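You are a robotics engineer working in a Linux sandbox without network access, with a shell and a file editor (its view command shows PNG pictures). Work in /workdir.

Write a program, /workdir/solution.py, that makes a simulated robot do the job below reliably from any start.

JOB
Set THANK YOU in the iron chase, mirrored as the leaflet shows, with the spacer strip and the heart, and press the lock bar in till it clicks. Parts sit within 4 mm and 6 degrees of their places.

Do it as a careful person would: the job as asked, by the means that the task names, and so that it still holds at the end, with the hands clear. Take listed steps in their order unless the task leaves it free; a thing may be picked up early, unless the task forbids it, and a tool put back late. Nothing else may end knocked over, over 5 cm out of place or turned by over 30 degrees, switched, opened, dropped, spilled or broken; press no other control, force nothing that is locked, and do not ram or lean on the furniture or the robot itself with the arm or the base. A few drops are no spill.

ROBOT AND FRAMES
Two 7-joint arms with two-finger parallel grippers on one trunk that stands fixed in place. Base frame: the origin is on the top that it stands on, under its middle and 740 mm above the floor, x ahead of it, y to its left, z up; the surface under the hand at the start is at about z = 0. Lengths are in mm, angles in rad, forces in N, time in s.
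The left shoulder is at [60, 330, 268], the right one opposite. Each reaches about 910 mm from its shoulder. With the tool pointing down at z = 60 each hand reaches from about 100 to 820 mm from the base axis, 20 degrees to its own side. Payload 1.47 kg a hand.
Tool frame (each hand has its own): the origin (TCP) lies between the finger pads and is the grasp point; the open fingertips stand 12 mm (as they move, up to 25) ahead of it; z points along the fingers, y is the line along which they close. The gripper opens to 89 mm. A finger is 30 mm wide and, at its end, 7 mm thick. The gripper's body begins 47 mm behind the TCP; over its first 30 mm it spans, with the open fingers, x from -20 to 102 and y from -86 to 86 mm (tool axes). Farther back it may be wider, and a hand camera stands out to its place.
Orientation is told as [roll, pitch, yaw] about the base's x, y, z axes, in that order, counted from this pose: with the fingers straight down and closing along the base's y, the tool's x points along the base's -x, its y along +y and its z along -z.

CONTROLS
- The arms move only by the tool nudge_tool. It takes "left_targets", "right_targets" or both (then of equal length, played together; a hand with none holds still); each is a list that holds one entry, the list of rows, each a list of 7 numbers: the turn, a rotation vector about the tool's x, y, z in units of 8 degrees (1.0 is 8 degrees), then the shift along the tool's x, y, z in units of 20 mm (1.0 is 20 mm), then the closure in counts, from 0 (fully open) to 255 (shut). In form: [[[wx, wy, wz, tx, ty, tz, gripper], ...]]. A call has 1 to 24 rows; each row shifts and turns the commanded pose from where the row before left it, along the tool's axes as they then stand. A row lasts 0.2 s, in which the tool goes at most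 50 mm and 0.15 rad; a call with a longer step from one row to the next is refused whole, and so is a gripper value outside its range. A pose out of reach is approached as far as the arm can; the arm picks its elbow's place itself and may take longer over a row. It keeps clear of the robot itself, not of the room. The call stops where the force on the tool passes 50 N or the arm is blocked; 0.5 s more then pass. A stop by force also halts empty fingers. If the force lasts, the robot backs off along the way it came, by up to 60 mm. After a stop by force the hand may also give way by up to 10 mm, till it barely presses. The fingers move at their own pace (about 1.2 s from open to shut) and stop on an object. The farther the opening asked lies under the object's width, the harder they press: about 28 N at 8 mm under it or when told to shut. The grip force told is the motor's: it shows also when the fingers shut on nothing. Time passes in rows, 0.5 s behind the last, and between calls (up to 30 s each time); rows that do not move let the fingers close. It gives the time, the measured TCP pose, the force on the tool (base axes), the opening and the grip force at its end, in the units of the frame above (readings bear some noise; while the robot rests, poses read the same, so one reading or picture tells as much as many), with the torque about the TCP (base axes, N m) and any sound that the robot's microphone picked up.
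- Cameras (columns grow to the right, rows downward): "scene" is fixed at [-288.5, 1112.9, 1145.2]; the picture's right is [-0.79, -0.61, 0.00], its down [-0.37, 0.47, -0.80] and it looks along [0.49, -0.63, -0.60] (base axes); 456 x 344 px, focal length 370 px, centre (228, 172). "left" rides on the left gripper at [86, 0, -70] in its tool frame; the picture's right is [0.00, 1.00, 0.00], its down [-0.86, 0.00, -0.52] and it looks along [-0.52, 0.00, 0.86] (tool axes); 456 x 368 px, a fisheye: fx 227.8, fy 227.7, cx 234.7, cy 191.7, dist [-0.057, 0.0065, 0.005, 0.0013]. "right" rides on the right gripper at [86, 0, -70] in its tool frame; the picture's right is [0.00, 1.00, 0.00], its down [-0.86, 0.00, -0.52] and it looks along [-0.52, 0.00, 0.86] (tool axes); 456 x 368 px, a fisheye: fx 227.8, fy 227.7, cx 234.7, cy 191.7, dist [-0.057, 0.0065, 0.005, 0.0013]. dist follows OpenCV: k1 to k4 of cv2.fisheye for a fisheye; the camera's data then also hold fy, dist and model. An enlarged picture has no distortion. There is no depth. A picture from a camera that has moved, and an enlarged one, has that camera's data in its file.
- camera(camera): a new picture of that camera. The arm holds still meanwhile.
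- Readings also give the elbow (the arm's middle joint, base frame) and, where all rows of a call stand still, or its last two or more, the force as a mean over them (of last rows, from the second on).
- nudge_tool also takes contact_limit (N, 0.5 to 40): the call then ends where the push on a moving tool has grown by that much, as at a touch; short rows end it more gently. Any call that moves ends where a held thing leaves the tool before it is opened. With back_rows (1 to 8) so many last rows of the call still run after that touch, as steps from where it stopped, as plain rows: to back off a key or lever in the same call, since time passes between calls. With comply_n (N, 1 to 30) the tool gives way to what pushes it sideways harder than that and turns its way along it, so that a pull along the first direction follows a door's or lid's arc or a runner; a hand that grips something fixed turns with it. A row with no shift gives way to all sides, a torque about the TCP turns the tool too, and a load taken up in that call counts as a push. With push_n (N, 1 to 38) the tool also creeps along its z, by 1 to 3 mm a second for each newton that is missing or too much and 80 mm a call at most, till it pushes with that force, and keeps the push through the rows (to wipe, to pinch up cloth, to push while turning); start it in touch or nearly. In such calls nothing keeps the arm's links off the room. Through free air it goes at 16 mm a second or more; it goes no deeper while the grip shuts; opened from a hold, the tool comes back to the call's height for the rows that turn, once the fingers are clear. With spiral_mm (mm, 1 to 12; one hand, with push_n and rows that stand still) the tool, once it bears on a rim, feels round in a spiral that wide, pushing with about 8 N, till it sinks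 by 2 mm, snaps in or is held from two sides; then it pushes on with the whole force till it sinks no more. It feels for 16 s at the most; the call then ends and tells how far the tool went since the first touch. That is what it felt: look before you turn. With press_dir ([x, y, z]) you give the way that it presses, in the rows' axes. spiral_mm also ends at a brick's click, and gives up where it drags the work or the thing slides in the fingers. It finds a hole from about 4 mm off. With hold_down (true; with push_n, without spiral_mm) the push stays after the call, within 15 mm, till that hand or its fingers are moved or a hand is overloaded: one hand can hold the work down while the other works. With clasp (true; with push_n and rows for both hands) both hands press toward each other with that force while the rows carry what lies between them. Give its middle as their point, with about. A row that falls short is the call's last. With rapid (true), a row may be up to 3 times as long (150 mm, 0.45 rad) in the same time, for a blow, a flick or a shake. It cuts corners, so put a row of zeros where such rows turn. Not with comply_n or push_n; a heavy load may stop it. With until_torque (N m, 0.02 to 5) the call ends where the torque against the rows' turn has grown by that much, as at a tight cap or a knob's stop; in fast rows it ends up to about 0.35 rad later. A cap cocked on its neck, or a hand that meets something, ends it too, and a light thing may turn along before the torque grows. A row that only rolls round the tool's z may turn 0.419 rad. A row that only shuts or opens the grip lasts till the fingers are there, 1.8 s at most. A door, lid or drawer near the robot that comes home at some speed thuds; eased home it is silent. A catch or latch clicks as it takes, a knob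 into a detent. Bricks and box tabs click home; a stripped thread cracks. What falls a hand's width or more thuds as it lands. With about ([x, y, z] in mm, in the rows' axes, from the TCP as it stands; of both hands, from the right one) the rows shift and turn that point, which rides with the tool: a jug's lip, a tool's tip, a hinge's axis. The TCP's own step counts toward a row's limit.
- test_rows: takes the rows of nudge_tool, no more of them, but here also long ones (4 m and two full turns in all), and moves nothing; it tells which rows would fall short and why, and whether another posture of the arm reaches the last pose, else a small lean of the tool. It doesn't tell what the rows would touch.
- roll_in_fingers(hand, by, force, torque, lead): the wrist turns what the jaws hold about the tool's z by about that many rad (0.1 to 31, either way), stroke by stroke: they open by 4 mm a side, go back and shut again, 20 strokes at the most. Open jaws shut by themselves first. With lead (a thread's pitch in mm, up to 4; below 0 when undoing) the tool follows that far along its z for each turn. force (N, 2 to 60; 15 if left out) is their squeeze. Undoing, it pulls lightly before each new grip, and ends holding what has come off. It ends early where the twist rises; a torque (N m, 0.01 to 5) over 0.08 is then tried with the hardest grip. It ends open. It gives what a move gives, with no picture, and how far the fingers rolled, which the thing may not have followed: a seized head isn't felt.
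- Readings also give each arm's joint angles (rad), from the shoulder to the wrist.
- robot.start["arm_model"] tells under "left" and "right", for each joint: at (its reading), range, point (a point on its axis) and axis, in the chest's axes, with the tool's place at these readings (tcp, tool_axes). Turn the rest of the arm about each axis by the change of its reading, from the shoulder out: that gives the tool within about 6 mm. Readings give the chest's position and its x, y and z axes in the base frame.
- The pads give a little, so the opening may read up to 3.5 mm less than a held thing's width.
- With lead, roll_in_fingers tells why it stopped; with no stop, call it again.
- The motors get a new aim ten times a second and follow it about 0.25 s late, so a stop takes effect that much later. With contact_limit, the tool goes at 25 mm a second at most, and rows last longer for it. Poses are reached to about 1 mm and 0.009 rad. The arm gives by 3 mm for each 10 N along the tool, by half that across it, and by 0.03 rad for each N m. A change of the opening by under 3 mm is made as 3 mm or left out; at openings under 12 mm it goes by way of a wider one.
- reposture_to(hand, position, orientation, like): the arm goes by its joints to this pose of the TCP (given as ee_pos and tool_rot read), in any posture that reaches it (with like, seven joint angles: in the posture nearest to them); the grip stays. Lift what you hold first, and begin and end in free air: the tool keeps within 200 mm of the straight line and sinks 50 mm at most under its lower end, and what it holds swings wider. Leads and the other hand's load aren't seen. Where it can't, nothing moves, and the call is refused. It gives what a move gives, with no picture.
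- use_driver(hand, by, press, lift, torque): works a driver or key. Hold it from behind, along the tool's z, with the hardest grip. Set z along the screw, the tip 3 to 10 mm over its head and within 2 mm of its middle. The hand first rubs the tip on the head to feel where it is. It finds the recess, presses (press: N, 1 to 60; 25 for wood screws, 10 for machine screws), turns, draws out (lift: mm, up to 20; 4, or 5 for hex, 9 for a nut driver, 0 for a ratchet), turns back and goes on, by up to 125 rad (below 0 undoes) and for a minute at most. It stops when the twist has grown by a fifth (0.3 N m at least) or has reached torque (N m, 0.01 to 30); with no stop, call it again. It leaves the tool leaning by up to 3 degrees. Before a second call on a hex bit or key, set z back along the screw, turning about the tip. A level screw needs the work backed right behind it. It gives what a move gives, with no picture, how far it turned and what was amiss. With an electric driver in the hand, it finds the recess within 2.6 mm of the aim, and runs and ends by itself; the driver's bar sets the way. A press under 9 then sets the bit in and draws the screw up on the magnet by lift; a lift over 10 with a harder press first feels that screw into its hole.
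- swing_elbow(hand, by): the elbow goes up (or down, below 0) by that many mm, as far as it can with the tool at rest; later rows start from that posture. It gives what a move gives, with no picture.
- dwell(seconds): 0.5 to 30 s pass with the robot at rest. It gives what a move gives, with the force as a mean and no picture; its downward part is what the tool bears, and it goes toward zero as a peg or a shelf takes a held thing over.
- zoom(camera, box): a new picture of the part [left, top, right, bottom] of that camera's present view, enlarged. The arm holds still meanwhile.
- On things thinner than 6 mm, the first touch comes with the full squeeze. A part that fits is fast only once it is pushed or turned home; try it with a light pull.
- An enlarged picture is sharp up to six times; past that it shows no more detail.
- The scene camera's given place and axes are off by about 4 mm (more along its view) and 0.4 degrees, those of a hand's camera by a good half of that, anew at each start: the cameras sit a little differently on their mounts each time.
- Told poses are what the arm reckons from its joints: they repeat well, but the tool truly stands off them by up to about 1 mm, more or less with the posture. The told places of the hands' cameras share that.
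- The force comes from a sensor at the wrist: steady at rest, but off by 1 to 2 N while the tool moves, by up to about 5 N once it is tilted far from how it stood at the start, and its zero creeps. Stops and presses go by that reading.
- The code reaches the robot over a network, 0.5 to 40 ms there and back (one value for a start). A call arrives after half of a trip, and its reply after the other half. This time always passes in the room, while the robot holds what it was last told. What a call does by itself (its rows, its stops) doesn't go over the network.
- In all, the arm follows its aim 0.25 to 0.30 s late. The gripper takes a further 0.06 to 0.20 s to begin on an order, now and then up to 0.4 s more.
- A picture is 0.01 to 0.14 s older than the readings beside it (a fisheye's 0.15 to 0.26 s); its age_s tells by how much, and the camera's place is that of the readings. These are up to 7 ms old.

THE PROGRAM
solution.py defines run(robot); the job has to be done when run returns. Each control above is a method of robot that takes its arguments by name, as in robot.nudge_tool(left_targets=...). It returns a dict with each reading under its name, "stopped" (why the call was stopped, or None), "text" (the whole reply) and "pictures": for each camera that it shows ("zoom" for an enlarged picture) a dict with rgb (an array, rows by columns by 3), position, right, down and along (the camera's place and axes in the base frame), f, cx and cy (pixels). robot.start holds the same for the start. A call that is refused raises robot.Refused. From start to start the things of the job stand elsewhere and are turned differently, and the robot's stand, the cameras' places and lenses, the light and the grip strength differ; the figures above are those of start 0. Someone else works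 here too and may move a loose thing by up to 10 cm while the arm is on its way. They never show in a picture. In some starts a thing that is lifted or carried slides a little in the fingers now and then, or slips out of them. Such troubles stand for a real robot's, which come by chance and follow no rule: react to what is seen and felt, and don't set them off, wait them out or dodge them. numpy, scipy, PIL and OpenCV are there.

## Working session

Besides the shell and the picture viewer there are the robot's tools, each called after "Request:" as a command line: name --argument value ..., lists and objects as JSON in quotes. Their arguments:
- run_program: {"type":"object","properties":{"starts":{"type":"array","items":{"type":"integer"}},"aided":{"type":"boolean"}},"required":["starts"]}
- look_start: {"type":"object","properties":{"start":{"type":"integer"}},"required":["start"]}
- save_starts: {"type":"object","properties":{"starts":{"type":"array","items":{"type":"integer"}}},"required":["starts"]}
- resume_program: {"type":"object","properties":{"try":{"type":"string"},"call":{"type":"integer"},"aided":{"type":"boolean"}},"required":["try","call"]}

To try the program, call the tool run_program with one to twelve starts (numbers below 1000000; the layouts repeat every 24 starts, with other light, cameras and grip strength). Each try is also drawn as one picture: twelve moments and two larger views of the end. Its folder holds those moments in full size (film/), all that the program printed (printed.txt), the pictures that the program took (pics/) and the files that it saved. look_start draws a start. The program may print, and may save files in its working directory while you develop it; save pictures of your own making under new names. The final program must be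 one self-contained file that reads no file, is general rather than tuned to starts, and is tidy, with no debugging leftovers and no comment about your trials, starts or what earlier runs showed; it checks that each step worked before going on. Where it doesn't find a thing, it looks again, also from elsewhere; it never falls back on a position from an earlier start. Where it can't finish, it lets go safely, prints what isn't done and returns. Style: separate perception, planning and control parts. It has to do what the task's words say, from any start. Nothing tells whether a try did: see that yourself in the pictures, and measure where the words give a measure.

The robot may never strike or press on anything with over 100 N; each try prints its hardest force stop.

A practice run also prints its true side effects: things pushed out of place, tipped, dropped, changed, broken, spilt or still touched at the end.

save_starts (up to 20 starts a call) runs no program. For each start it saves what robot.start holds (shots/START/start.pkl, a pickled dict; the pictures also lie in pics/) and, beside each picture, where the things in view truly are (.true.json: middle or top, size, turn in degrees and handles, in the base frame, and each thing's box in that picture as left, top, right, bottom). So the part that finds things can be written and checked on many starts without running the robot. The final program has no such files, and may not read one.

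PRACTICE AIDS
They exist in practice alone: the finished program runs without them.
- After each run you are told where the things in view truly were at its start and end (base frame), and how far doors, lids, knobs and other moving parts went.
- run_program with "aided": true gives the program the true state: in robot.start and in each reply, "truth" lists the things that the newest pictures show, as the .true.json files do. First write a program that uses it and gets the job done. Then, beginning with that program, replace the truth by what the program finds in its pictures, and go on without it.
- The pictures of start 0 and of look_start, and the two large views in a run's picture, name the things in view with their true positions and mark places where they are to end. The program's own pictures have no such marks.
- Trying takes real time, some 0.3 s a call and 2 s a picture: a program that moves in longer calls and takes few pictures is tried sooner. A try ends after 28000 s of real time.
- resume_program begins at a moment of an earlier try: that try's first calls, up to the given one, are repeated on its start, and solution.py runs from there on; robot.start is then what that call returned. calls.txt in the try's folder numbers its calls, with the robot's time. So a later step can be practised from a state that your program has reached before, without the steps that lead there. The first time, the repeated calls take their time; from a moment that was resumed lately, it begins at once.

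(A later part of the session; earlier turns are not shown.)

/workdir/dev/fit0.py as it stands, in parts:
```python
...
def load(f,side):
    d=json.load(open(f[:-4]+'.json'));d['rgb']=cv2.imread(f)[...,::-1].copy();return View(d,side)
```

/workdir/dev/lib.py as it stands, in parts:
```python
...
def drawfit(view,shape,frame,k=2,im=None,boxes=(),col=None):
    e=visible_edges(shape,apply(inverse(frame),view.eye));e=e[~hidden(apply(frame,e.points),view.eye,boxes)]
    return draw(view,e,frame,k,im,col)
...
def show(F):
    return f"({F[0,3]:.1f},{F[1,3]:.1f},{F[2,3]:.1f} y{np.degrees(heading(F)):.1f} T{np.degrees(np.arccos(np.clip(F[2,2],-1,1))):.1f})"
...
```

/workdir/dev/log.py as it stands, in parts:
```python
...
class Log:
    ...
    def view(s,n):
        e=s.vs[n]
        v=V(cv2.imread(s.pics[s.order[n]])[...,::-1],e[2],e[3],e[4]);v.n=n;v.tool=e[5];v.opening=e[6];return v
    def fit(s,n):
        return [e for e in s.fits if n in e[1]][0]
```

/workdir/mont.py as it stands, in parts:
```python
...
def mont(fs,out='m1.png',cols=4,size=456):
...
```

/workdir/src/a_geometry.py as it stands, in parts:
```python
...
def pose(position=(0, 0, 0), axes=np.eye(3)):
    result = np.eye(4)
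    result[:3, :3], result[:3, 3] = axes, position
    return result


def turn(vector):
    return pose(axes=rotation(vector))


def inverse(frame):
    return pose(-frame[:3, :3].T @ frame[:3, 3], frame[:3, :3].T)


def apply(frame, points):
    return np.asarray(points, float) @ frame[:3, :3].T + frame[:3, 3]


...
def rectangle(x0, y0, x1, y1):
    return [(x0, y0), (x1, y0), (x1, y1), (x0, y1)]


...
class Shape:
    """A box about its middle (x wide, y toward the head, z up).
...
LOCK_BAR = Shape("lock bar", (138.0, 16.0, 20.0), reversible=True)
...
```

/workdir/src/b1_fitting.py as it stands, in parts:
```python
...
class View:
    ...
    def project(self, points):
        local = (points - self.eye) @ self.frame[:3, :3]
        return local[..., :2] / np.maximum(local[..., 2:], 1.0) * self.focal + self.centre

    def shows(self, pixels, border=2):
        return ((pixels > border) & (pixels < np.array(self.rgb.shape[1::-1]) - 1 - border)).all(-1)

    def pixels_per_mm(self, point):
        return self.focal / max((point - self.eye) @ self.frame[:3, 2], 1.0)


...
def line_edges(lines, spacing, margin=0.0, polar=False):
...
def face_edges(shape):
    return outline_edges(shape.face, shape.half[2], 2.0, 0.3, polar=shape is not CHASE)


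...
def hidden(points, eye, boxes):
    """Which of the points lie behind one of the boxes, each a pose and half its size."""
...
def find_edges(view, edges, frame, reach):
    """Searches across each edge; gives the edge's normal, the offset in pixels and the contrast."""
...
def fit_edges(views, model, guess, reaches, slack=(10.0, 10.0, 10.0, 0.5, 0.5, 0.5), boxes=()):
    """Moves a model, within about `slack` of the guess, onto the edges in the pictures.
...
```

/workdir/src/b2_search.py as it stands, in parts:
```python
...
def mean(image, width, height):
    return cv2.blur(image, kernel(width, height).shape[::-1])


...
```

```bash
cd /workdir && cat dev/hook.py dev/log.py dev/lib.py dev/resume.py dev/ed.py build.sh; ls dev runs shots | head -100
```

```text
# ---- DEV HOOK
import time as _time, pickle as _pickle
np.set_printoptions(precision=2, suppress=True, linewidth=200)
_S = dict(n=0, truth={}, t0=_time.time(), fits=[], calls=0)
def _short(n):
    n=n.replace('letter ','').replace(' block','').replace('iron ','').replace(' strip','')
    return n.upper() if len(n)==1 else n
def _show(F):
    return f"({F[0,3]:.1f},{F[1,3]:.1f},{F[2,3]:.1f} y{np.degrees(heading(F)):.1f} T{np.degrees(np.arccos(np.clip(F[2,2],-1,1))):.1f})"
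def _rel(F):
    return f"[{F[0,3]:.2f} {F[1,3]:.2f} {F[2,3]:.2f} r{np.degrees(rotation_vector(F[:3,:3])).round(1)}]"
def _true(shape):
    t=_S['truth'].get(shape.name)
    return '' if not t else f"true({t['centre'][0]:.0f},{t['centre'][1]:.0f},{t['centre'][2]-shape.relief/2:.1f} y{t['yaw']:.0f} T{t['tilt']})"
def _log(*a): print(f"#{_S['n']} {_S.get('t',0):.0f}s", *a)
class _Robot:
    def __init__(s, r): s.r=r; s.start=r.start; s.Refused=r.Refused
    def __getattr__(s, name):
        def call(**k):
            try: o=getattr(s.r,name)(**k)
            except s.Refused as e:
                _S['n']+=1; _log('REFUSED',name,str(e)[:200]); raise
            _S['n']+=1; _S['calls']+=1; _S['t']=o.get('time_s',_S.get('t',0))
            for t in o.get('truth',[]) or []: _S['truth'][_short(t['name'])]=t
            extra=[l for l in o['text'].split('\n') if not l.split(':')[0].startswith(('time_s','left_','right_','chest')) and l.strip()]
            if name!='zoom' and (o.get('stopped') or any(w in o['text'] for w in ('reach','sound','click','thud'))): (lambda e:(e or not k.get('contact_limit')) and _log('  !',name[:6],e,o.get(('left' if 'left_targets' in k else 'right')+'_wrist_force')))(' '.join(e for e in extra if 'joints allow' not in e and 'changed by as much' not in e)[:260])
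            return o
        return call
_zoom=Camera.zoom
def _z(s,p):
    v=_zoom(s,p); v.n=_S['n']; _S['fits'].append(('view',v.n,v.frame,v.focal,v.centre,s.hand.pose,s.hand.opening)); return v
Camera.zoom=_z
_fit=fit_shape
def fit_shape(views,shape,guess,*a,**k):
    f=_fit(views,shape,guess,*a,**k); _S['last']=(f,views,k.get('boxes',())); return f
_best=best_fit
def best_fit(views,shape,guesses,reach,**k):
    f=_best(views,shape,guesses,reach,**k); _S['last']=(f,views,k.get('boxes',())); return f
def _wrap(cls,name,before=None,after=None):
    f=getattr(cls,name)
    def g(s,*a,**k):
        if before: before(s,*a,**k)
        r=f(s,*a,**k)
        if after: after(r,s,*a,**k)
        return r
    setattr(cls,name,g)
def _keep(kind,shape,guess):
    f,views,boxes=_S['last']; _S['fits'].append((kind,[v.n for v in views],shape.name,f.frame,f.score,guess,boxes)); return f
_wrap(Camera,'calibrate',after=lambda r,s:_log('mount',s.hand.side,None if s.mount_error is None else _rel(s.mount_error)))
_wrap(Camera,'measure',after=lambda r,s,sh,g,b:(lambda f:_log('measure',sh.name,r is not None,f'{f.score:.2f}',_show(f.frame),_true(sh),'vs guess',_rel(inverse(g)@f.frame)))(_keep('measure',sh,g)))
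_wrap(Camera,'measure_offered',after=lambda r,s,sh,g,b:(lambda f:_log('offered',sh.name,f'{f.score:.2f}',_rel(inverse(g)@f.frame)))(_keep('offered',sh,g)))
_wrap(Camera,'measure_held',after=lambda r,s,sh,g:(lambda f:_log('held',sh.name,f'{f.score:.2f}',r is not None and _rel(g@inverse(r)),f'w{s.hand.opening}'))(_keep('held',sh,s.hand.pose@inverse(g))))
_wrap(Camera,'measure_chase',after=lambda r,s,g,c,b,ro:(lambda f:_log('chase',f'{f.score:.2f}',f.count,_show(f.frame),_true(CHASE),_rel(inverse(g)@f.frame)))(_keep('chase',CHASE,g)))
_wrap(World,'take_in',after=lambda r,s,x:_log('world',s.leaflet and np.round(s.leaflet),'chase',s.chase is not None and _show(s.chase),'missing',[b.name for b in [*BLOCKS.values(),*STRIPS] if b not in s.loose and b not in s.seated],'off',[(k.name,_show(F),_true(k)) for k,F in s.loose.items() if k.name in _S['truth'] and np.linalg.norm(F[:2,3]-_S['truth'][k.name]['centre'][:2])>8]))
_wrap(Job,'pick',before=lambda s,h,sh,p:_log('PICK',sh.name,h.side,f'cost {p.cost:.1f} open {p.opening} tuck {tuck_of(h.joints)}','grasp',p.grasp[:3,3].round(1),p.grasp[:3,0].round(2),'goal',p.goal is not None and _show(p.goal)))
_wrap(Hand,'reposture',after=lambda r,s,t,j:_log('reposture',s.side,r,tuck_of(j),t[:3,3].round()))
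_wrap(Hand,'release',before=lambda s,sp:_log('release',s.part.name,_rel(inverse(slot_of(s.part))@inverse(_S['job'].world.chase)@s.pose@inverse(s.grasp)) if s.part in STEPS else '','F',s.force))
def _off(j,h): return (j.offset(h).round(1),h.force.round(0)) if h.part else None
_wrap(Job,'sink',after=lambda r,s,h,sp,he,d=0:_log(' sink',r,f'to {he:.1f}',bool(h.reply['stopped']),_off(s,h)))
_feel=Hand.feel
def _f(s,w,*a,**k):
    r=_feel(s,w,*a,**k)
    if s.part in STEPS and _S.get('slide'): _log(' slide touch',not r,_off(_S['job'],s))
    return r
Hand.feel=_f
_wrap(Job,'slide',before=lambda s,*a:_S.update(slide=1),after=lambda r,s,*a:_S.update(slide=0))
_wrap(Job,'check_seat',after=lambda r,s,sh:_log('SEATED',sh.name,s.world.seated[sh].round(1)))
_NAMES={**BLOCKS,'spacer':SPACER,'lock bar':LOCK_BAR,'chase':CHASE}
def _save(job,shape):
    w=job.world; nm=lambda d:{k.name:v for k,v in d.items()}
    st=dict(call=_S['calls'],n=_S['n'],mat=w.mat,leaflet=w.leaflet,chase=w.chase,loose=nm(w.loose),seated=nm(w.seated),lost=nm(w.lost),glimpsed=[k.name for k in w.glimpsed],active=job.active.side,
        hands={k:(h.aim,h.closure,job.cameras[k].mount_error) for k,h in job.hands.items()},truth=_S['truth'],
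        start={**{k:v for k,v in _S['start'].items() if k in('arm_model','chest position')},'pictures':{k:{**{a:b for a,b in v.items() if a!='rgb'},'shape':v['rgb'].shape} for k,v in _S['start']['pictures'].items()}})
    if all(h.part is None for h in job.hands.values()):
        _S.setdefault('states',[]).append(st); _log('STATE',shape.name)
_wrap(Job,'advance',before=_save)
_run=run
RESUME=None
def run(robot):
    r=_Robot(robot)
    if RESUME:
        st=RESUME['start']
        r.start={**robot.start,**st,'pictures':{k:{**v,'rgb':np.zeros(v['shape'],np.uint8)} for k,v in st['pictures'].items()}}
        _S.update(n=RESUME['n'],calls=RESUME['call'],truth=RESUME['truth'])
    _S['start']=r.start
    init=Job.__init__
    def i2(s,r):
        init(s,r); _S['job']=s
        if RESUME:
            w=s.world; un=lambda d:{_NAMES[k]:v for k,v in d.items()}
            w.mat,w.leaflet,w.chase=RESUME['mat'],RESUME['leaflet'],RESUME['chase']
            w.loose,w.seated,w.lost=un(RESUME['loose']),un(RESUME['seated']),un(RESUME['lost'])
            w.glimpsed={_NAMES[k] for k in RESUME['glimpsed']}; s.active=s.hands[RESUME['active']]
            for k,h in s.hands.items(): h.aim,h.closure,s.cameras[k].mount_error=RESUME['hands'][k]
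            sv,sp=s.survey,s.set_part
            s.survey=lambda thorough: thorough and sv(thorough)
            s.set_part=lambda sh: sh in w.seated or sp(sh)
    Job.__init__=i2
    try: _run(r)
    finally:
        _pickle.dump(_S['fits'],open('fits.pkl','wb')); _pickle.dump(_S.get('states'),open('states.pkl','wb')); _log('real',round(_time.time()-_S['t0']),'cpu',round(_time.process_time()))
from lib import *
class V(View):
    def __init__(s,rgb,frame,focal,centre):
        s.frame=frame;s.eye=frame[:3,3];s.focal=focal;s.centre=centre;s.rgb=np.asarray(rgb,np.float32);s.tones=np.sqrt(cv2.GaussianBlur(s.rgb,(0,0),0.8)+4)
SH={**BLOCKS,'spacer':SPACER,'lock bar':LOCK_BAR,'chase':CHASE}
class Log:
    def __init__(s,run):
        s.dir=glob.glob(f'/workdir/runs/{run}*')[0]
        s.L=pickle.load(open(s.dir+'/fits.pkl','rb'))
        s.vs={e[1]:e for e in s.L if e[0]=='view'}
        s.fits=[e for e in s.L if e[0]!='view']
        s.pics=sorted(glob.glob(s.dir+'/pics/*zoom*.png'))
        s.pics=s.pics[-len(s.vs):]; s.order={n:i for i,n in enumerate(sorted(s.vs))}
    def view(s,n):
        e=s.vs[n]
        v=V(cv2.imread(s.pics[s.order[n]])[...,::-1],e[2],e[3],e[4]);v.n=n;v.tool=e[5];v.opening=e[6];return v
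    def fit(s,n):
        return [e for e in s.fits if n in e[1]][0]
import glob,pickle,sys,time,os,json
sys.path.insert(0,'/workdir')
from mont import mont
for f in sorted(glob.glob('/workdir/src/*.py')): exec(compile(open(f).read(),f,'exec'))
np.set_printoptions(precision=2,suppress=True,linewidth=170)
def short(n):
    n=n.replace('letter ','').replace(' block','').replace('iron ','').replace(' strip','')
    return n.upper() if len(n)==1 else n
def draw(view,edges,frame,k=2,im=None,col=None):
    if im is None: im=cv2.resize(view.rgb.astype(np.uint8)[...,::-1].copy(),None,fx=k,fy=k,interpolation=cv2.INTER_CUBIC)
    if len(edges.points):
      for u,p in zip(view.project(apply(frame,edges.points)),edges.polar): cv2.circle(im,tuple(np.round((u+.5)*k-.5).astype(int).tolist()),max(1,k//2),col or((0,255,255) if p else (255,0,255)),-1)
    return im
def drawfit(view,shape,frame,k=2,im=None,boxes=(),col=None):
    e=visible_edges(shape,apply(inverse(frame),view.eye));e=e[~hidden(apply(frame,e.points),view.eye,boxes)]
    return draw(view,e,frame,k,im,col)
def truepose(t,shape):
    c=np.array(t['centre'])-[0,0,shape.relief/2]
    return pose(c,rotation(np.radians(t['yaw'])*Z))
def show(F):
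    return f"({F[0,3]:.1f},{F[1,3]:.1f},{F[2,3]:.1f} y{np.degrees(heading(F)):.1f} T{np.degrees(np.arccos(np.clip(F[2,2],-1,1))):.1f})"
def survey_logs():
    out={}
    for f in sorted(glob.glob('/workdir/runs/0[01][09]_start*/log.pkl')):
        s=int(f.split('start')[1].split('/')[0]);L,T=pickle.load(open(f,'rb'))
        me={st['side']:camera_mount_error(View(st['fingers']),st['tool'],st['opening']) for st in L if 'fingers' in st}
        out[s]=([[View(t,me[st['side']]) for t in st['tiles']] for st in L],{short(k):v for k,v in T.items()})
    return out
def bgr(a): return np.clip(a,0,255).astype(np.uint8)[...,::-1].copy()
import sys,glob,pickle,base64
d=glob.glob(f'/workdir/runs/{sys.argv[1]}*')[0]
st=[s for s in pickle.load(open(d+'/states.pkl','rb')) if s['n']==int(sys.argv[2])][0]
open('/workdir/dev/x_resume.py','w').write(f"\nimport base64 as _b\nRESUME=_pickle.loads(_b.b64decode({base64.b64encode(pickle.dumps(st))!r}))\n"+(open(sys.argv[3]).read() if len(sys.argv)>3 else ''))
print(d,'call',st['call'])
def sub(p,a,b,new):
    p='/workdir/'+p;s=open(p).read(); assert s.count(a)==1,(p,a,s.count(a)); i=s.index(a); j=s.index(b,i+1) if b else len(s)
    open(p,'w').write(s[:i]+new+s[j:])
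def rep(p,a,b):
    p='/workdir/'+p;s=open(p).read(); assert s.count(a)==1,(p,a,s.count(a)); open(p,'w').write(s.replace(a,b))
A,B1,B2,C,D,E,F=['src/'+n+'.py' for n in('a_geometry','b1_fitting','b2_search','c_kinematics','d_planning','e_control','f_job')];H='dev/hook.py'
#!/bin/bash
cd /workdir; cat src/*.py > solution.py; [ "$1" = final ] || cat dev/hook.py >> solution.py; [ -n "$2" ] && cat "$2" >> solution.py; python3 -c "import ast;ast.parse(open('solution.py').read())"; python3 -m pyflakes solution.py 2>/dev/null | head; wc -l solution.py
dev:
blk.pkl
cal0.npy
ed.py
fit0.py
geo1.py
geo2.py
geo3.py
geo4.py
hook.py
kin1.py
lib.py
log.py
plan.py
resume.py
t1.py
t2.py
t3.py
t4.py
t5.py
t6.py
t7.py
t8.py
x_push.py
x_repost.py
x_resume.py

runs:
003_start0
004_start0
005_start0
006_start0
007_start0
008_start4
009_start6
010_start25
010_start26
010_start27
010_start28
010_start29
010_start31
010_start32
010_start33
010_start34
010_start35
010_start36
010_start37
011_start0
012_start0
013_start0
014_start0
015_start0

shots:
0
1
10
11
12
13
14
15
16
17
18
19
2
20
21
22
23
3
4
5
6
7
8
9
```

```bash
cd /workdir && grep -n "lock bar\|STATE\|Again\|Not done" runs/015_start0/printed.txt | cut -c1-210 | head -50; cat > dev/t9.py <<'E'
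from log import *
L=Log('015')
ims=[]
for n in (291,299,303,311,316,327,336,346,397,402,455,460):
    try: e=L.fit(n)
    except Exception as x: print(n,x); continue
    v=L.view(n); im=drawfit(v,LOCK_BAR,e[3],k=1,boxes=e[6]); cv2.putText(im,f'{n} {e[0]} {e[4]:.2f}',(5,20),0,0.6,(0,0,255),2); ims.append(im)
mont(ims,'/workdir/m1.png',4,(400,320))
E
cd dev && python3 t9.py
```

```text
1:#146 0s STATE spacer
14:#190 296s STATE Y
25:#215 340s STATE O
36:#237 372s STATE U
47:#261 415s STATE heart
60:#285 449s STATE lock bar
61:#291 464s measure lock bar False 0.52 (396.1,415.5,12.8 y90.1 T5.5) true(399,413,16.0 y90 T90) vs guess [0.11 -4.74 0.51 r[-84.    1.8  -1. ]]
62:Again: the lock bar is not where it was.
63:#291 464s STATE lock bar
65:#299 474s measure lock bar True 0.88 (397.8,414.7,15.2 y90.2 T91.9) true(399,413,16.0 y90 T90) vs guess [2.41 -1.82 -1.95 r[ 2.1  0.8 -8.1]]
66:#303 479s measure lock bar True 0.90 (399.8,416.6,14.8 y89.6 T91.2) true(399,413,16.0 y90 T90) vs guess [1.88 -0.25 2.05 r[-0.7 -0.6  1.6]]
67:#303 479s PICK lock bar left cost 0.0 open 34.0 tuck 0 grasp [-32.   20.6   0. ] [-1.  0.  0.] goal False
68:#311 491s held lock bar 0.81 [-1.61 3.76 0.72 r[ 0.1 -0.1  0.8]] w21.2
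69:#316 499s offered lock bar 0.69 [-0.73 -2.78 -0.70 r[ 0.   0.3 -0.7]]
70:#327 521s held lock bar 0.91 [-2.70 0.10 -2.57 r[-0.1  0.9 -0.1]] w15.6
71:#329 525s release lock bar [149.79 125.67 -4.66 r[-0.4 -0.  89.7]] F [-0.9  0.2  0.5]
72:#331 527s STATE lock bar
73:#336 536s measure lock bar False 0.77 (382.7,-0.4,3.0 y-0.1 T8.9) true(377,0,19.0 y0 T0) vs guess [7.01 -0.48 -13.59 r[-8.2 -3.7 -0.1]]
74:Again: the lock bar is not where it was.
75:#336 536s STATE lock bar
76:#343 546s world [535. 133. 552.] chase (295.8,149.8,17.3 y-90.0 T0.4) missing [] off [('lock bar', '(342.4,1.6,9.2 y179.9 T1.2)', 'true(377,0,19.0 y0 T0)')]
77:#346 550s measure lock bar False 0.77 (340.5,-0.1,1.5 y179.9 T0.9) true(377,0,19.0 y0 T0) vs guess [1.76 1.77 -7.76 r[0.8 1.5 0.1]]
78:Again: the lock bar is not where it was.
79:#346 550s STATE lock bar
80:#351 555s world [535. 133. 552.] chase (295.8,149.8,17.3 y-90.0 T0.4) missing ['lock bar'] off []
86:#397 599s measure lock bar True 0.80 (379.5,-0.5,22.4 y0.1 T0.8) true(377,0,19.0 y0 T0) vs guess [3.27 -1.47 3.89 r[-2.6  2.3  1.4]]
87:#402 608s measure lock bar False 0.76 (387.7,0.4,7.4 y-0.1 T3.7) true(377,0,19.0 y0 T0) vs guess [8.03 0.96 -15.11 r[-2.6 -1.9 -0.3]]
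88:Again: the lock bar is not where it was.
89:#402 608s STATE lock bar
90:#409 617s world [535. 133. 552.] chase (295.8,149.8,17.3 y-90.0 T0.4) missing ['lock bar'] off []
96:#455 658s measure lock bar True 0.84 (378.0,-0.8,21.9 y0.2 T0.6) true(377,0,19.0 y0 T0) vs guess [2.14 -1.21 3.52 r[-3.1  4.6  2.2]]
97:#460 667s measure lock bar False 0.79 (379.6,-0.5,19.9 y-0.0 T2.4) true(377,0,19.0 y0 T0) vs guess [1.57 0.30 -2.04 r[-1.7  1.9 -0.2]]
98:Again: the lock bar is not where it was.
99:#460 667s STATE lock bar
101:#470 681s world [535. 133. 552.] chase (294.4,150.1,17.2 y-89.9 T0.4) missing ['lock bar'] off []
107:#515 721s measure lock bar False 0.74 (375.7,0.8,9.2 y-0.0 T9.4) true(377,0,19.0 y0 T0) vs guess [-1.35 -0.78 -9.13 r[-3.6 12.4  1.2]]
108:Again: the lock bar is not where it was.
109:#515 721s STATE lock bar
110:#521 728s world [535. 133. 552.] chase (294.4,150.1,17.2 y-89.9 T0.4) missing [] off [('lock bar', '(420.4,1.2,6.7 y-0.1 T3.2)', 'true(377,0,19.0 y0 T0)')]
111:#525 736s measure lock bar False 0.64 (419.7,0.8,6.7 y0.4 T4.8) true(377,0,19.0 y0 T0) vs guess [-0.69 -0.33 0.01 r[1.8 2.9 0.3]]
112:Again: the lock bar is not where it was.
113:#525 736s STATE lock bar
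114:#531 743s world [535. 133. 552.] chase (294.4,150.1,17.2 y-89.9 T0.4) missing ['lock bar'] off []
120:#575 787s measure lock bar True 0.73 (379.2,-0.2,21.6 y0.2 T0.4) true(377,0,19.0 y0 T0) vs guess [2.99 -0.71 3.55 r[-3.   2.7  1.5]]
121:#580 796s measure lock bar False 0.97 (388.4,0.6,7.0 y-0.1 T2.4) true(377,0,19.0 y0 T0) vs guess [9.10 0.84 -14.67 r[ 0.1 -2.  -0.4]]
122:Again: the lock bar is not where it was.
123:#580 796s STATE lock bar
125:Again: the chase is not where it was.
126:Not done: the lock bar is not set.Traceback (most recent call last):
  File "/workdir/dev/t9.py", line 8, in <module>
    mont(ims,'/workdir/m1.png',4,(400,320))
    ~~~~^^^^^^^^^^^^^^^^^^^^^^^^^^^^^^^^^^^
  File "/workdir/mont.py", line 6, in mont
    s=size/max(im.shape[:2]);im=cv2.resize(im,None,fx=s,fy=s,interpolation=cv2.INTER_AREA if s<1 else cv2.INTER_CUBIC)
      ~~~~^~~~~~~~~~~~~~~~~~
TypeError: unsupported operand type(s) for /: 'tuple' and 'int'
```

View /workdir/m1.png

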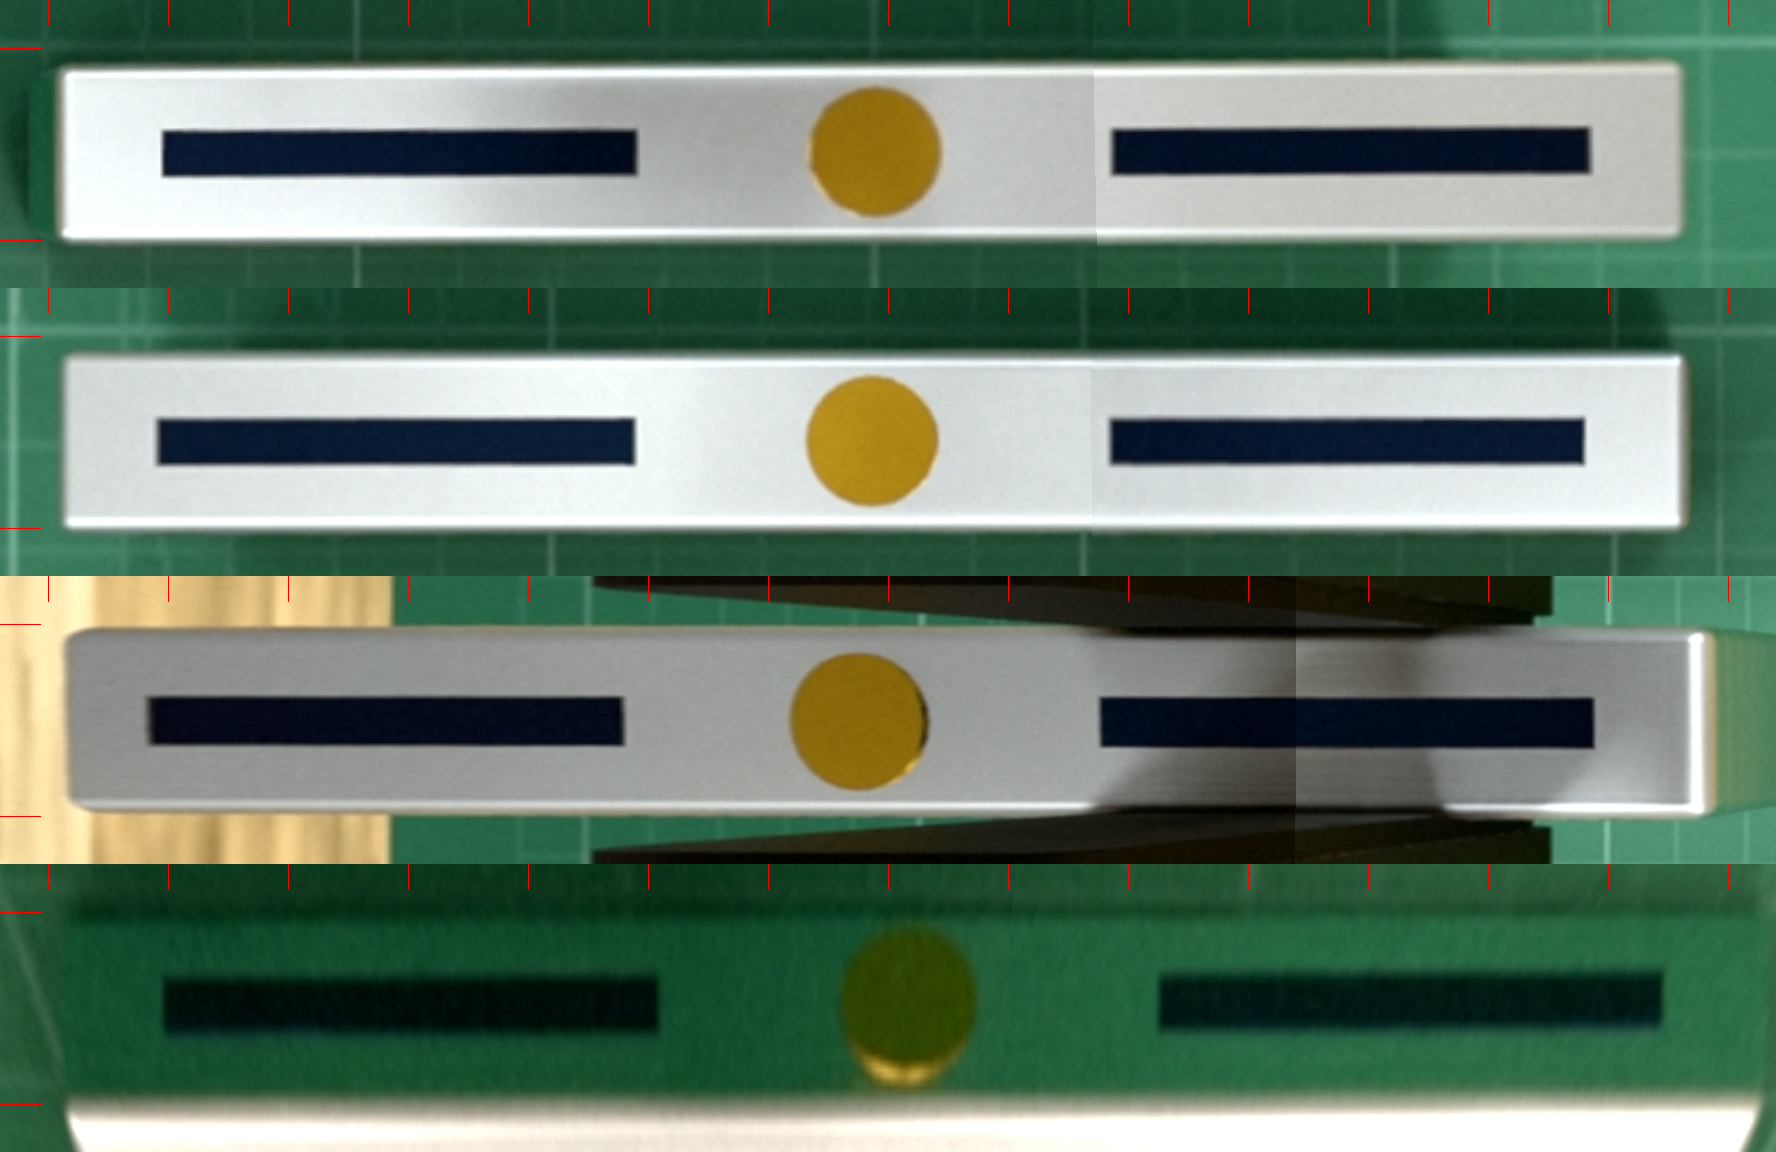

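```bash
cd /workdir/dev && sed -i 's/4,(400,320))/4,400)/' t9.py && python3 t9.py
```

```text
(no output)
```

View /workdir/m1.png

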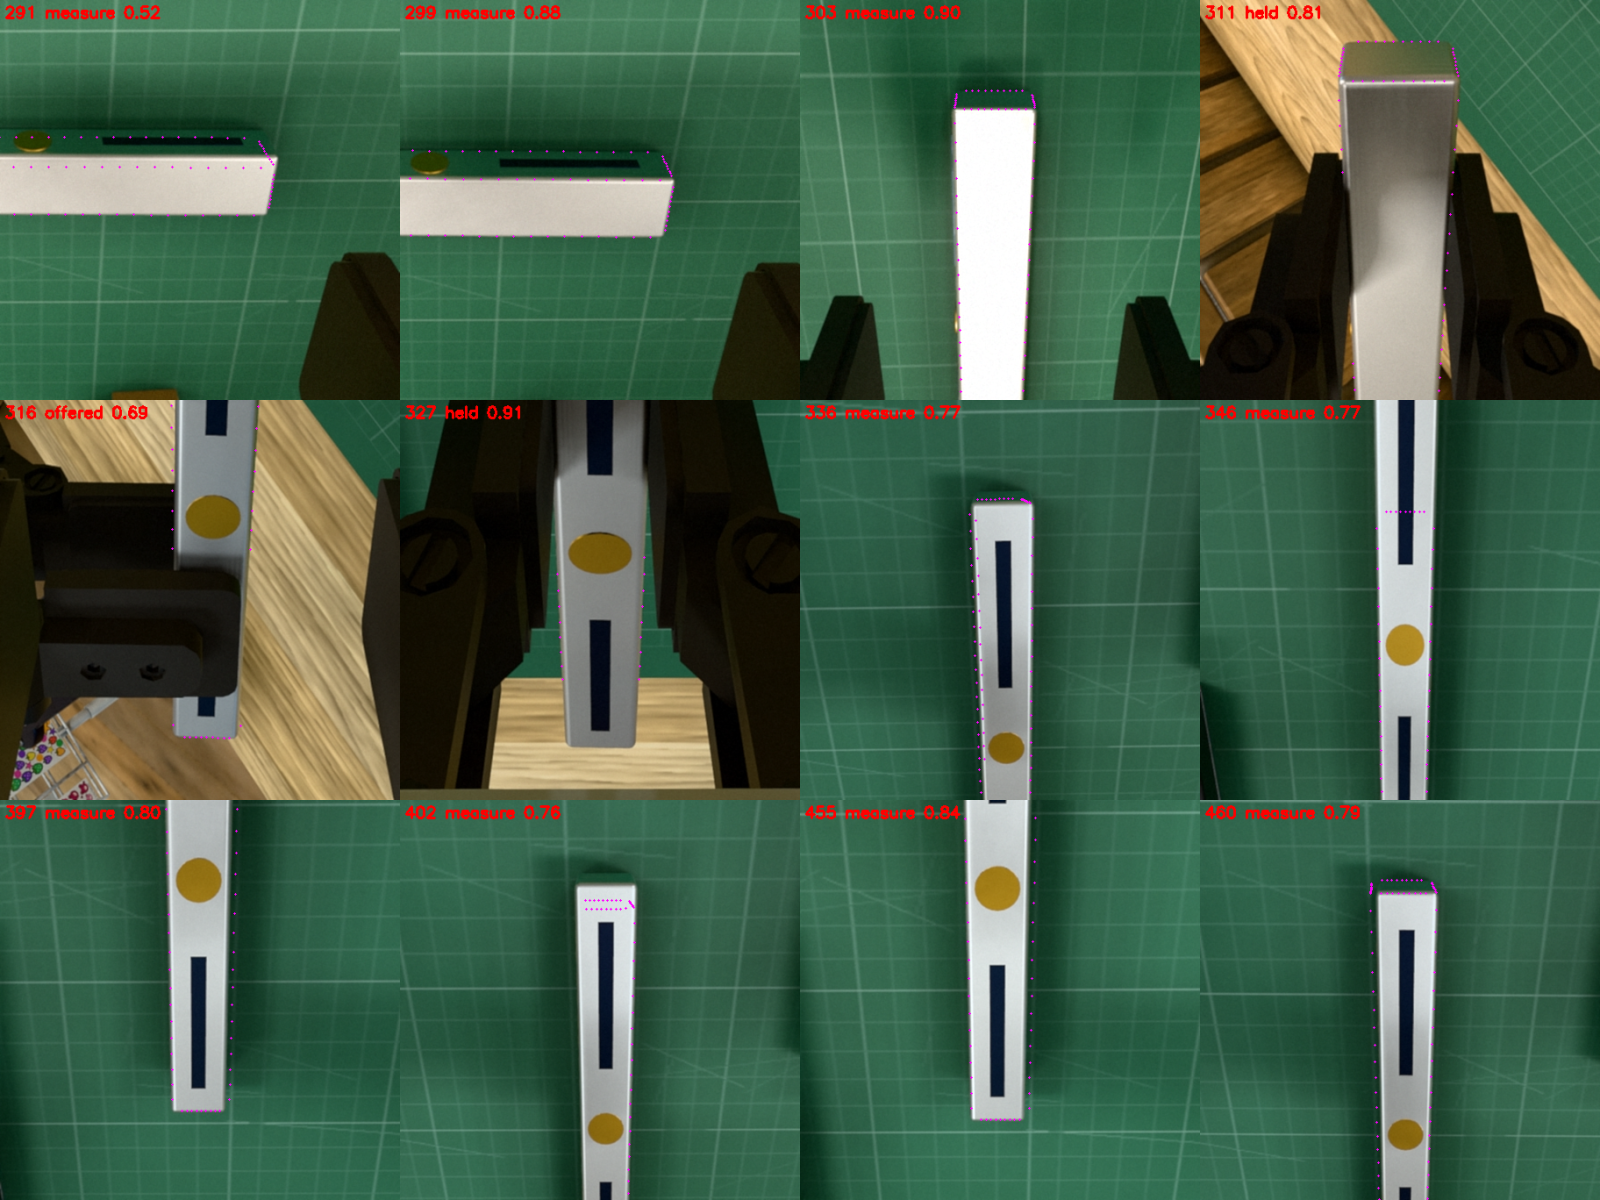

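```bash
cd /workdir && python3 - <<'E'
import glob,json
for s in range(24):
    T={}
    for f in glob.glob(f'shots/{s}/**/*.true.json',recursive=True):
        d=json.load(open(f)); d=d if isinstance(d,list) else d.get('things',d)
        for t in d: T[t['name']]=t
    print(s,[(n[:6],[round(x) for x in t['centre']],t.get('yaw'),t.get('tilt')) for n,t in T.items() if n[:4] in('spac','lock','iron')], 'odd',[(n,round(t['centre'][2]),t.get('tilt')) for n,t in T.items() if ('block' in n or 'letter' in n) and (t.get('tilt',0)>1 or abs(t['centre'][2]-19.7)>1.2)])
E
cat > dev/t9.py <<'E'
from log import *
L=Log('015')
bar=Shape("lock bar",(138.,16.,20.),[rectangle(20,-2,60,2),rectangle(-60,-2,-20,2)])
for n,g in ((336,None),(397,None),(402,None),(455,None),(460,None),(580,None),(327,1),(299,1),(291,2)):
    e=L.fit(n); vs=[L.view(k) for k in e[1]]
    G=[pose((377+d,0,18)) for d in(-3,0,3)] if g is None else [e[3],e[3]@turn(np.pi*X)] if g==1 else [L.fit(299)[3],L.fit(299)[3]@turn(np.pi*X)]
    f=max((fit_edges(vs,lambda eye:face_edges(bar) if eye[2]>10 else line_edges([],1),x,[3,2,2,1.5,1,.6,.6,.6],slack=(5,5,5,.01,.01,.1),boxes=e[6]) for x in G),key=lambda f:f.score)
    out=[]
    for name,lines in (('y+',[((-60,8,10),(60,8,10))]),('y-',[((60,-8,10),(-60,-8,10))]),('x+',[((69,5,10),(69,-5,10))]),('x-',[((-69,-5,10),(-69,5,10))])):
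        ed=line_edges(lines,1.); r=[]
        for v in vs:
            P=apply(f.frame,ed.points); ok=v.shows(v.project(P))&~hidden(P,v.eye,e[6])
            if ok.sum()<4: continue
            a,o,c=find_edges(v,ed[ok],f.frame,2.5*v.pixels_per_mm(P[ok].mean(0)))
            outw=np.cross(Z,ed.tangents[0]); gpx=((v.project(P[ok]+f.frame[:3,:3]@outw)-v.project(P[ok]))*a).sum(1)
            r+=list((o/gpx)[c>0.5])
        out.append(f'{name} {np.median(r) if r else 9:.2f}')
    print(n,f'{f.score:.2f}',show(f.frame),apply(inverse(f.frame),vs[0].eye).round(),out)
E
cd dev && python3 t9.py
```

```text
0 [('iron c', [295, 150, 18], -90.0, 0), ('spacer', [207, 305, 17], 158.0, 7), ('lock b', [399, 413, 16], 89.0, 90)] odd [('letter a block', 16, 14), ('letter n block', 12, 0)]
1 [('iron c', [190, 101, 18], -7.0, 0), ('spacer', [381, 225, 17], 104.0, 0), ('lock b', [447, 456, 16], 100.0, 90)] odd [('letter t block', 18, 19), ('letter n block', 12, 0), ('letter u block', 17, 14)]
2 [('iron c', [207, 140, 17], -95.0, 6), ('spacer', [191, 474, 5], 93.0, 90), ('lock b', [469, 524, 16], -137.0, 90)] odd [('letter a block', 17, 15)]
3 [('iron c', [261, -18, 18], -22.0, 0), ('spacer', [415, 98, 17], -116.0, 0), ('lock b', [462, 461, 16], 93.0, 90)] odd [('letter n block', 17, 13)]
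4 [('iron c', [234, 99, 18], -90.0, 0), ('spacer', [492, 207, 17], 89.0, 0), ('lock b', [432, 484, 16], 109.0, 90)] odd [('letter a block', 18, 15), ('heart block', 16, 12)]
5 [('iron c', [238, -11, 18], 75.0, 0), ('spacer', [472, 176, 17], 66.0, 0), ('lock b', [440, 500, 19], -95.0, 0)] odd [('letter h block', 15, 19), ('letter u block', 16, 13)]
6 [('iron c', [151, -498, 17], 167.0, 4), ('spacer', [408, -132, 17], -128.0, 0), ('lock b', [382, 150, 16], -121.0, 90)] odd []
7 [('iron c', [217, 5, 18], -177.0, 0), ('spacer', [162, 419, 17], 169.0, 0), ('lock b', [388, 184, 16], 119.0, 90)] odd [('letter a block', 18, 16)]
8 [('iron c', [238, 29, 18], -82.0, 0), ('spacer', [400, 198, 17], 49.0, 0), ('lock b', [200, 499, 15], -42.0, 95)] odd [('letter a block', 17, 13), ('letter k block', 18, 16)]
9 [('iron c', [158, -42, 17], 173.0, 5), ('spacer', [387, 349, 17], -86.0, 0), ('lock b', [337, 639, 16], 4.0, 90)] odd [('letter h block', 17, 15)]
10 [('iron c', [252, 67, 18], -172.0, 0), ('spacer', [469, 112, 17], -124.0, 0), ('lock b', [484, 465, 16], 86.0, 90)] odd [('letter a block', 19, 30), ('letter k block', 19, 20), ('heart block', 12, 0)]
11 [('iron c', [179, 29, 18], -110.0, 0), ('spacer', [336, 215, 17], -1.0, 0), ('lock b', [349, 506, 16], 29.0, 90)] odd [('letter n block', 16, 13), ('heart block', 17, 10)]
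12 [('iron c', [244, 169, 18], 103.0, 0), ('spacer', [417, 361, 17], 10.0, 0), ('lock b', [251, 493, 16], -176.0, 90)] odd [('letter t block', 17, 14), ('letter k block', 17, 15), ('letter u block', 15, 19)]
13 [('iron c', [173, -492, 18], 179.0, 0), ('spacer', [359, -80, 17], 154.0, 0), ('lock b', [309, 48, 16], 85.0, 90)] odd [('letter a block', 18, 16)]
14 [('iron c', [190, 21, 18], -168.0, 0), ('spacer', [411, 282, 17], 119.0, 0), ('lock b', [257, 436, 16], 96.0, 90)] odd [('letter u block', 12, 0), ('heart block', 17, 10)]
15 [('iron c', [180, 97, 18], 2.0, 0), ('spacer', [279, 476, 17], -7.0, 0), ('lock b', [452, 622, 16], 87.0, 90)] odd [('letter t block', 17, 21), ('letter h block', 17, 16), ('letter a block', 18, 24), ('heart block', 17, 10)]
16 [('iron c', [183, 62, 18], -137.0, 0), ('spacer', [408, 237, 17], -116.0, 0), ('lock b', [421, 464, 16], -127.0, 90)] odd [('letter n block', 17, 12), ('letter y block', 17, 23), ('heart block', 16, 9)]
17 [('iron c', [247, 163, 18], -113.0, 0), ('spacer', [182, 417, 17], 94.0, 0), ('lock b', [220, 646, 16], 159.0, 90)] odd []
18 [('iron c', [236, 150, 18], 117.0, 0), ('spacer', [435, 320, 17], -86.0, 0), ('lock b', [480, 449, 16], 100.0, 90)] odd [('letter y block', 17, 15)]
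19 [('iron c', [161, -26, 18], 102.0, 0), ('spacer', [369, 335, 17], -53.0, 0), ('lock b', [334, 643, 16], -9.0, 90)] odd [('heart block', 18, 11)]
20 [('iron c', [303, 17, 18], -163.0, 0), ('spacer', [351, 160, 17], 155.0, 0), ('lock b', [419, 353, 16], 79.0, 90)] odd [('letter a block', 17, 15), ('letter n block', 18, 15), ('heart block', 16, 10)]
21 [('iron c', [172, 198, 18], 89.0, 0), ('spacer', [384, 297, 17], -87.0, 0), ('lock b', [375, 426, 16], -156.0, 90)] odd []
22 [('iron c', [302, -9, 18], 77.0, 0), ('spacer', [504, 373, 17], 101.0, 0), ('lock b', [417, 404, 16], -89.0, 90)] odd [('letter t block', 17, 15), ('letter n block', 12, 0)]
23 [('iron c', [218, 58, 18], 23.0, 0), ('spacer', [200, 386, 17], 3.0, 6), ('lock b', [425, 553, 16], 104.0, 90)] odd [('letter k block', 18, 16)]
336 0.94 (382.7,0.6,10.4 y-0.1 T0.0) [-91.   1. 163.] ['y+ -0.25', 'y- -0.24', 'x+ 9.00', 'x- 2.00']
397 0.93 (375.0,0.2,10.2 y0.1 T0.0) [ 63.   1. 201.] ['y+ -0.26', 'y- -0.41', 'x+ 1.27', 'x- 9.00']
402 0.88 (379.8,0.8,17.6 y-0.1 T0.3) [-87.  -1. 161.] ['y+ -0.58', 'y- -0.59', 'x+ -0.51', 'x- -0.26']
455 0.91 (373.9,0.0,11.1 y0.2 T0.0) [ 64.   0. 201.] ['y+ -0.33', 'y- -0.53', 'x+ 0.72', 'x- 2.88']
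460 0.88 (380.3,0.6,17.7 y-0.0 T0.3) [-88.   0. 159.] ['y+ -0.60', 'y- -0.58', 'x+ -0.62', 'x- -0.33']
580 0.88 (379.7,0.6,17.9 y-0.1 T0.3) [-87.  -0. 158.] ['y+ -0.60', 'y- -0.60', 'x+ -0.90', 'x- -0.31']
327 0.98 (370.2,-0.2,61.2 y-0.2 T1.3) [122.  -0.  99.] ['y+ -0.20', 'y- 0.01', 'x+ 0.05', 'x- 9.00']
299 0.98 (399.4,414.5,16.9 y90.0 T91.7) [ -6. 181. 119.] ['y+ -0.31', 'y- -1.41', 'x+ 9.00', 'x- -0.24']
291 0.97 (400.3,415.3,16.7 y90.0 T91.6) [ -2. 184. 114.] ['y+ -0.43', 'y- -1.38', 'x+ -0.51', 'x- -1.09']
```

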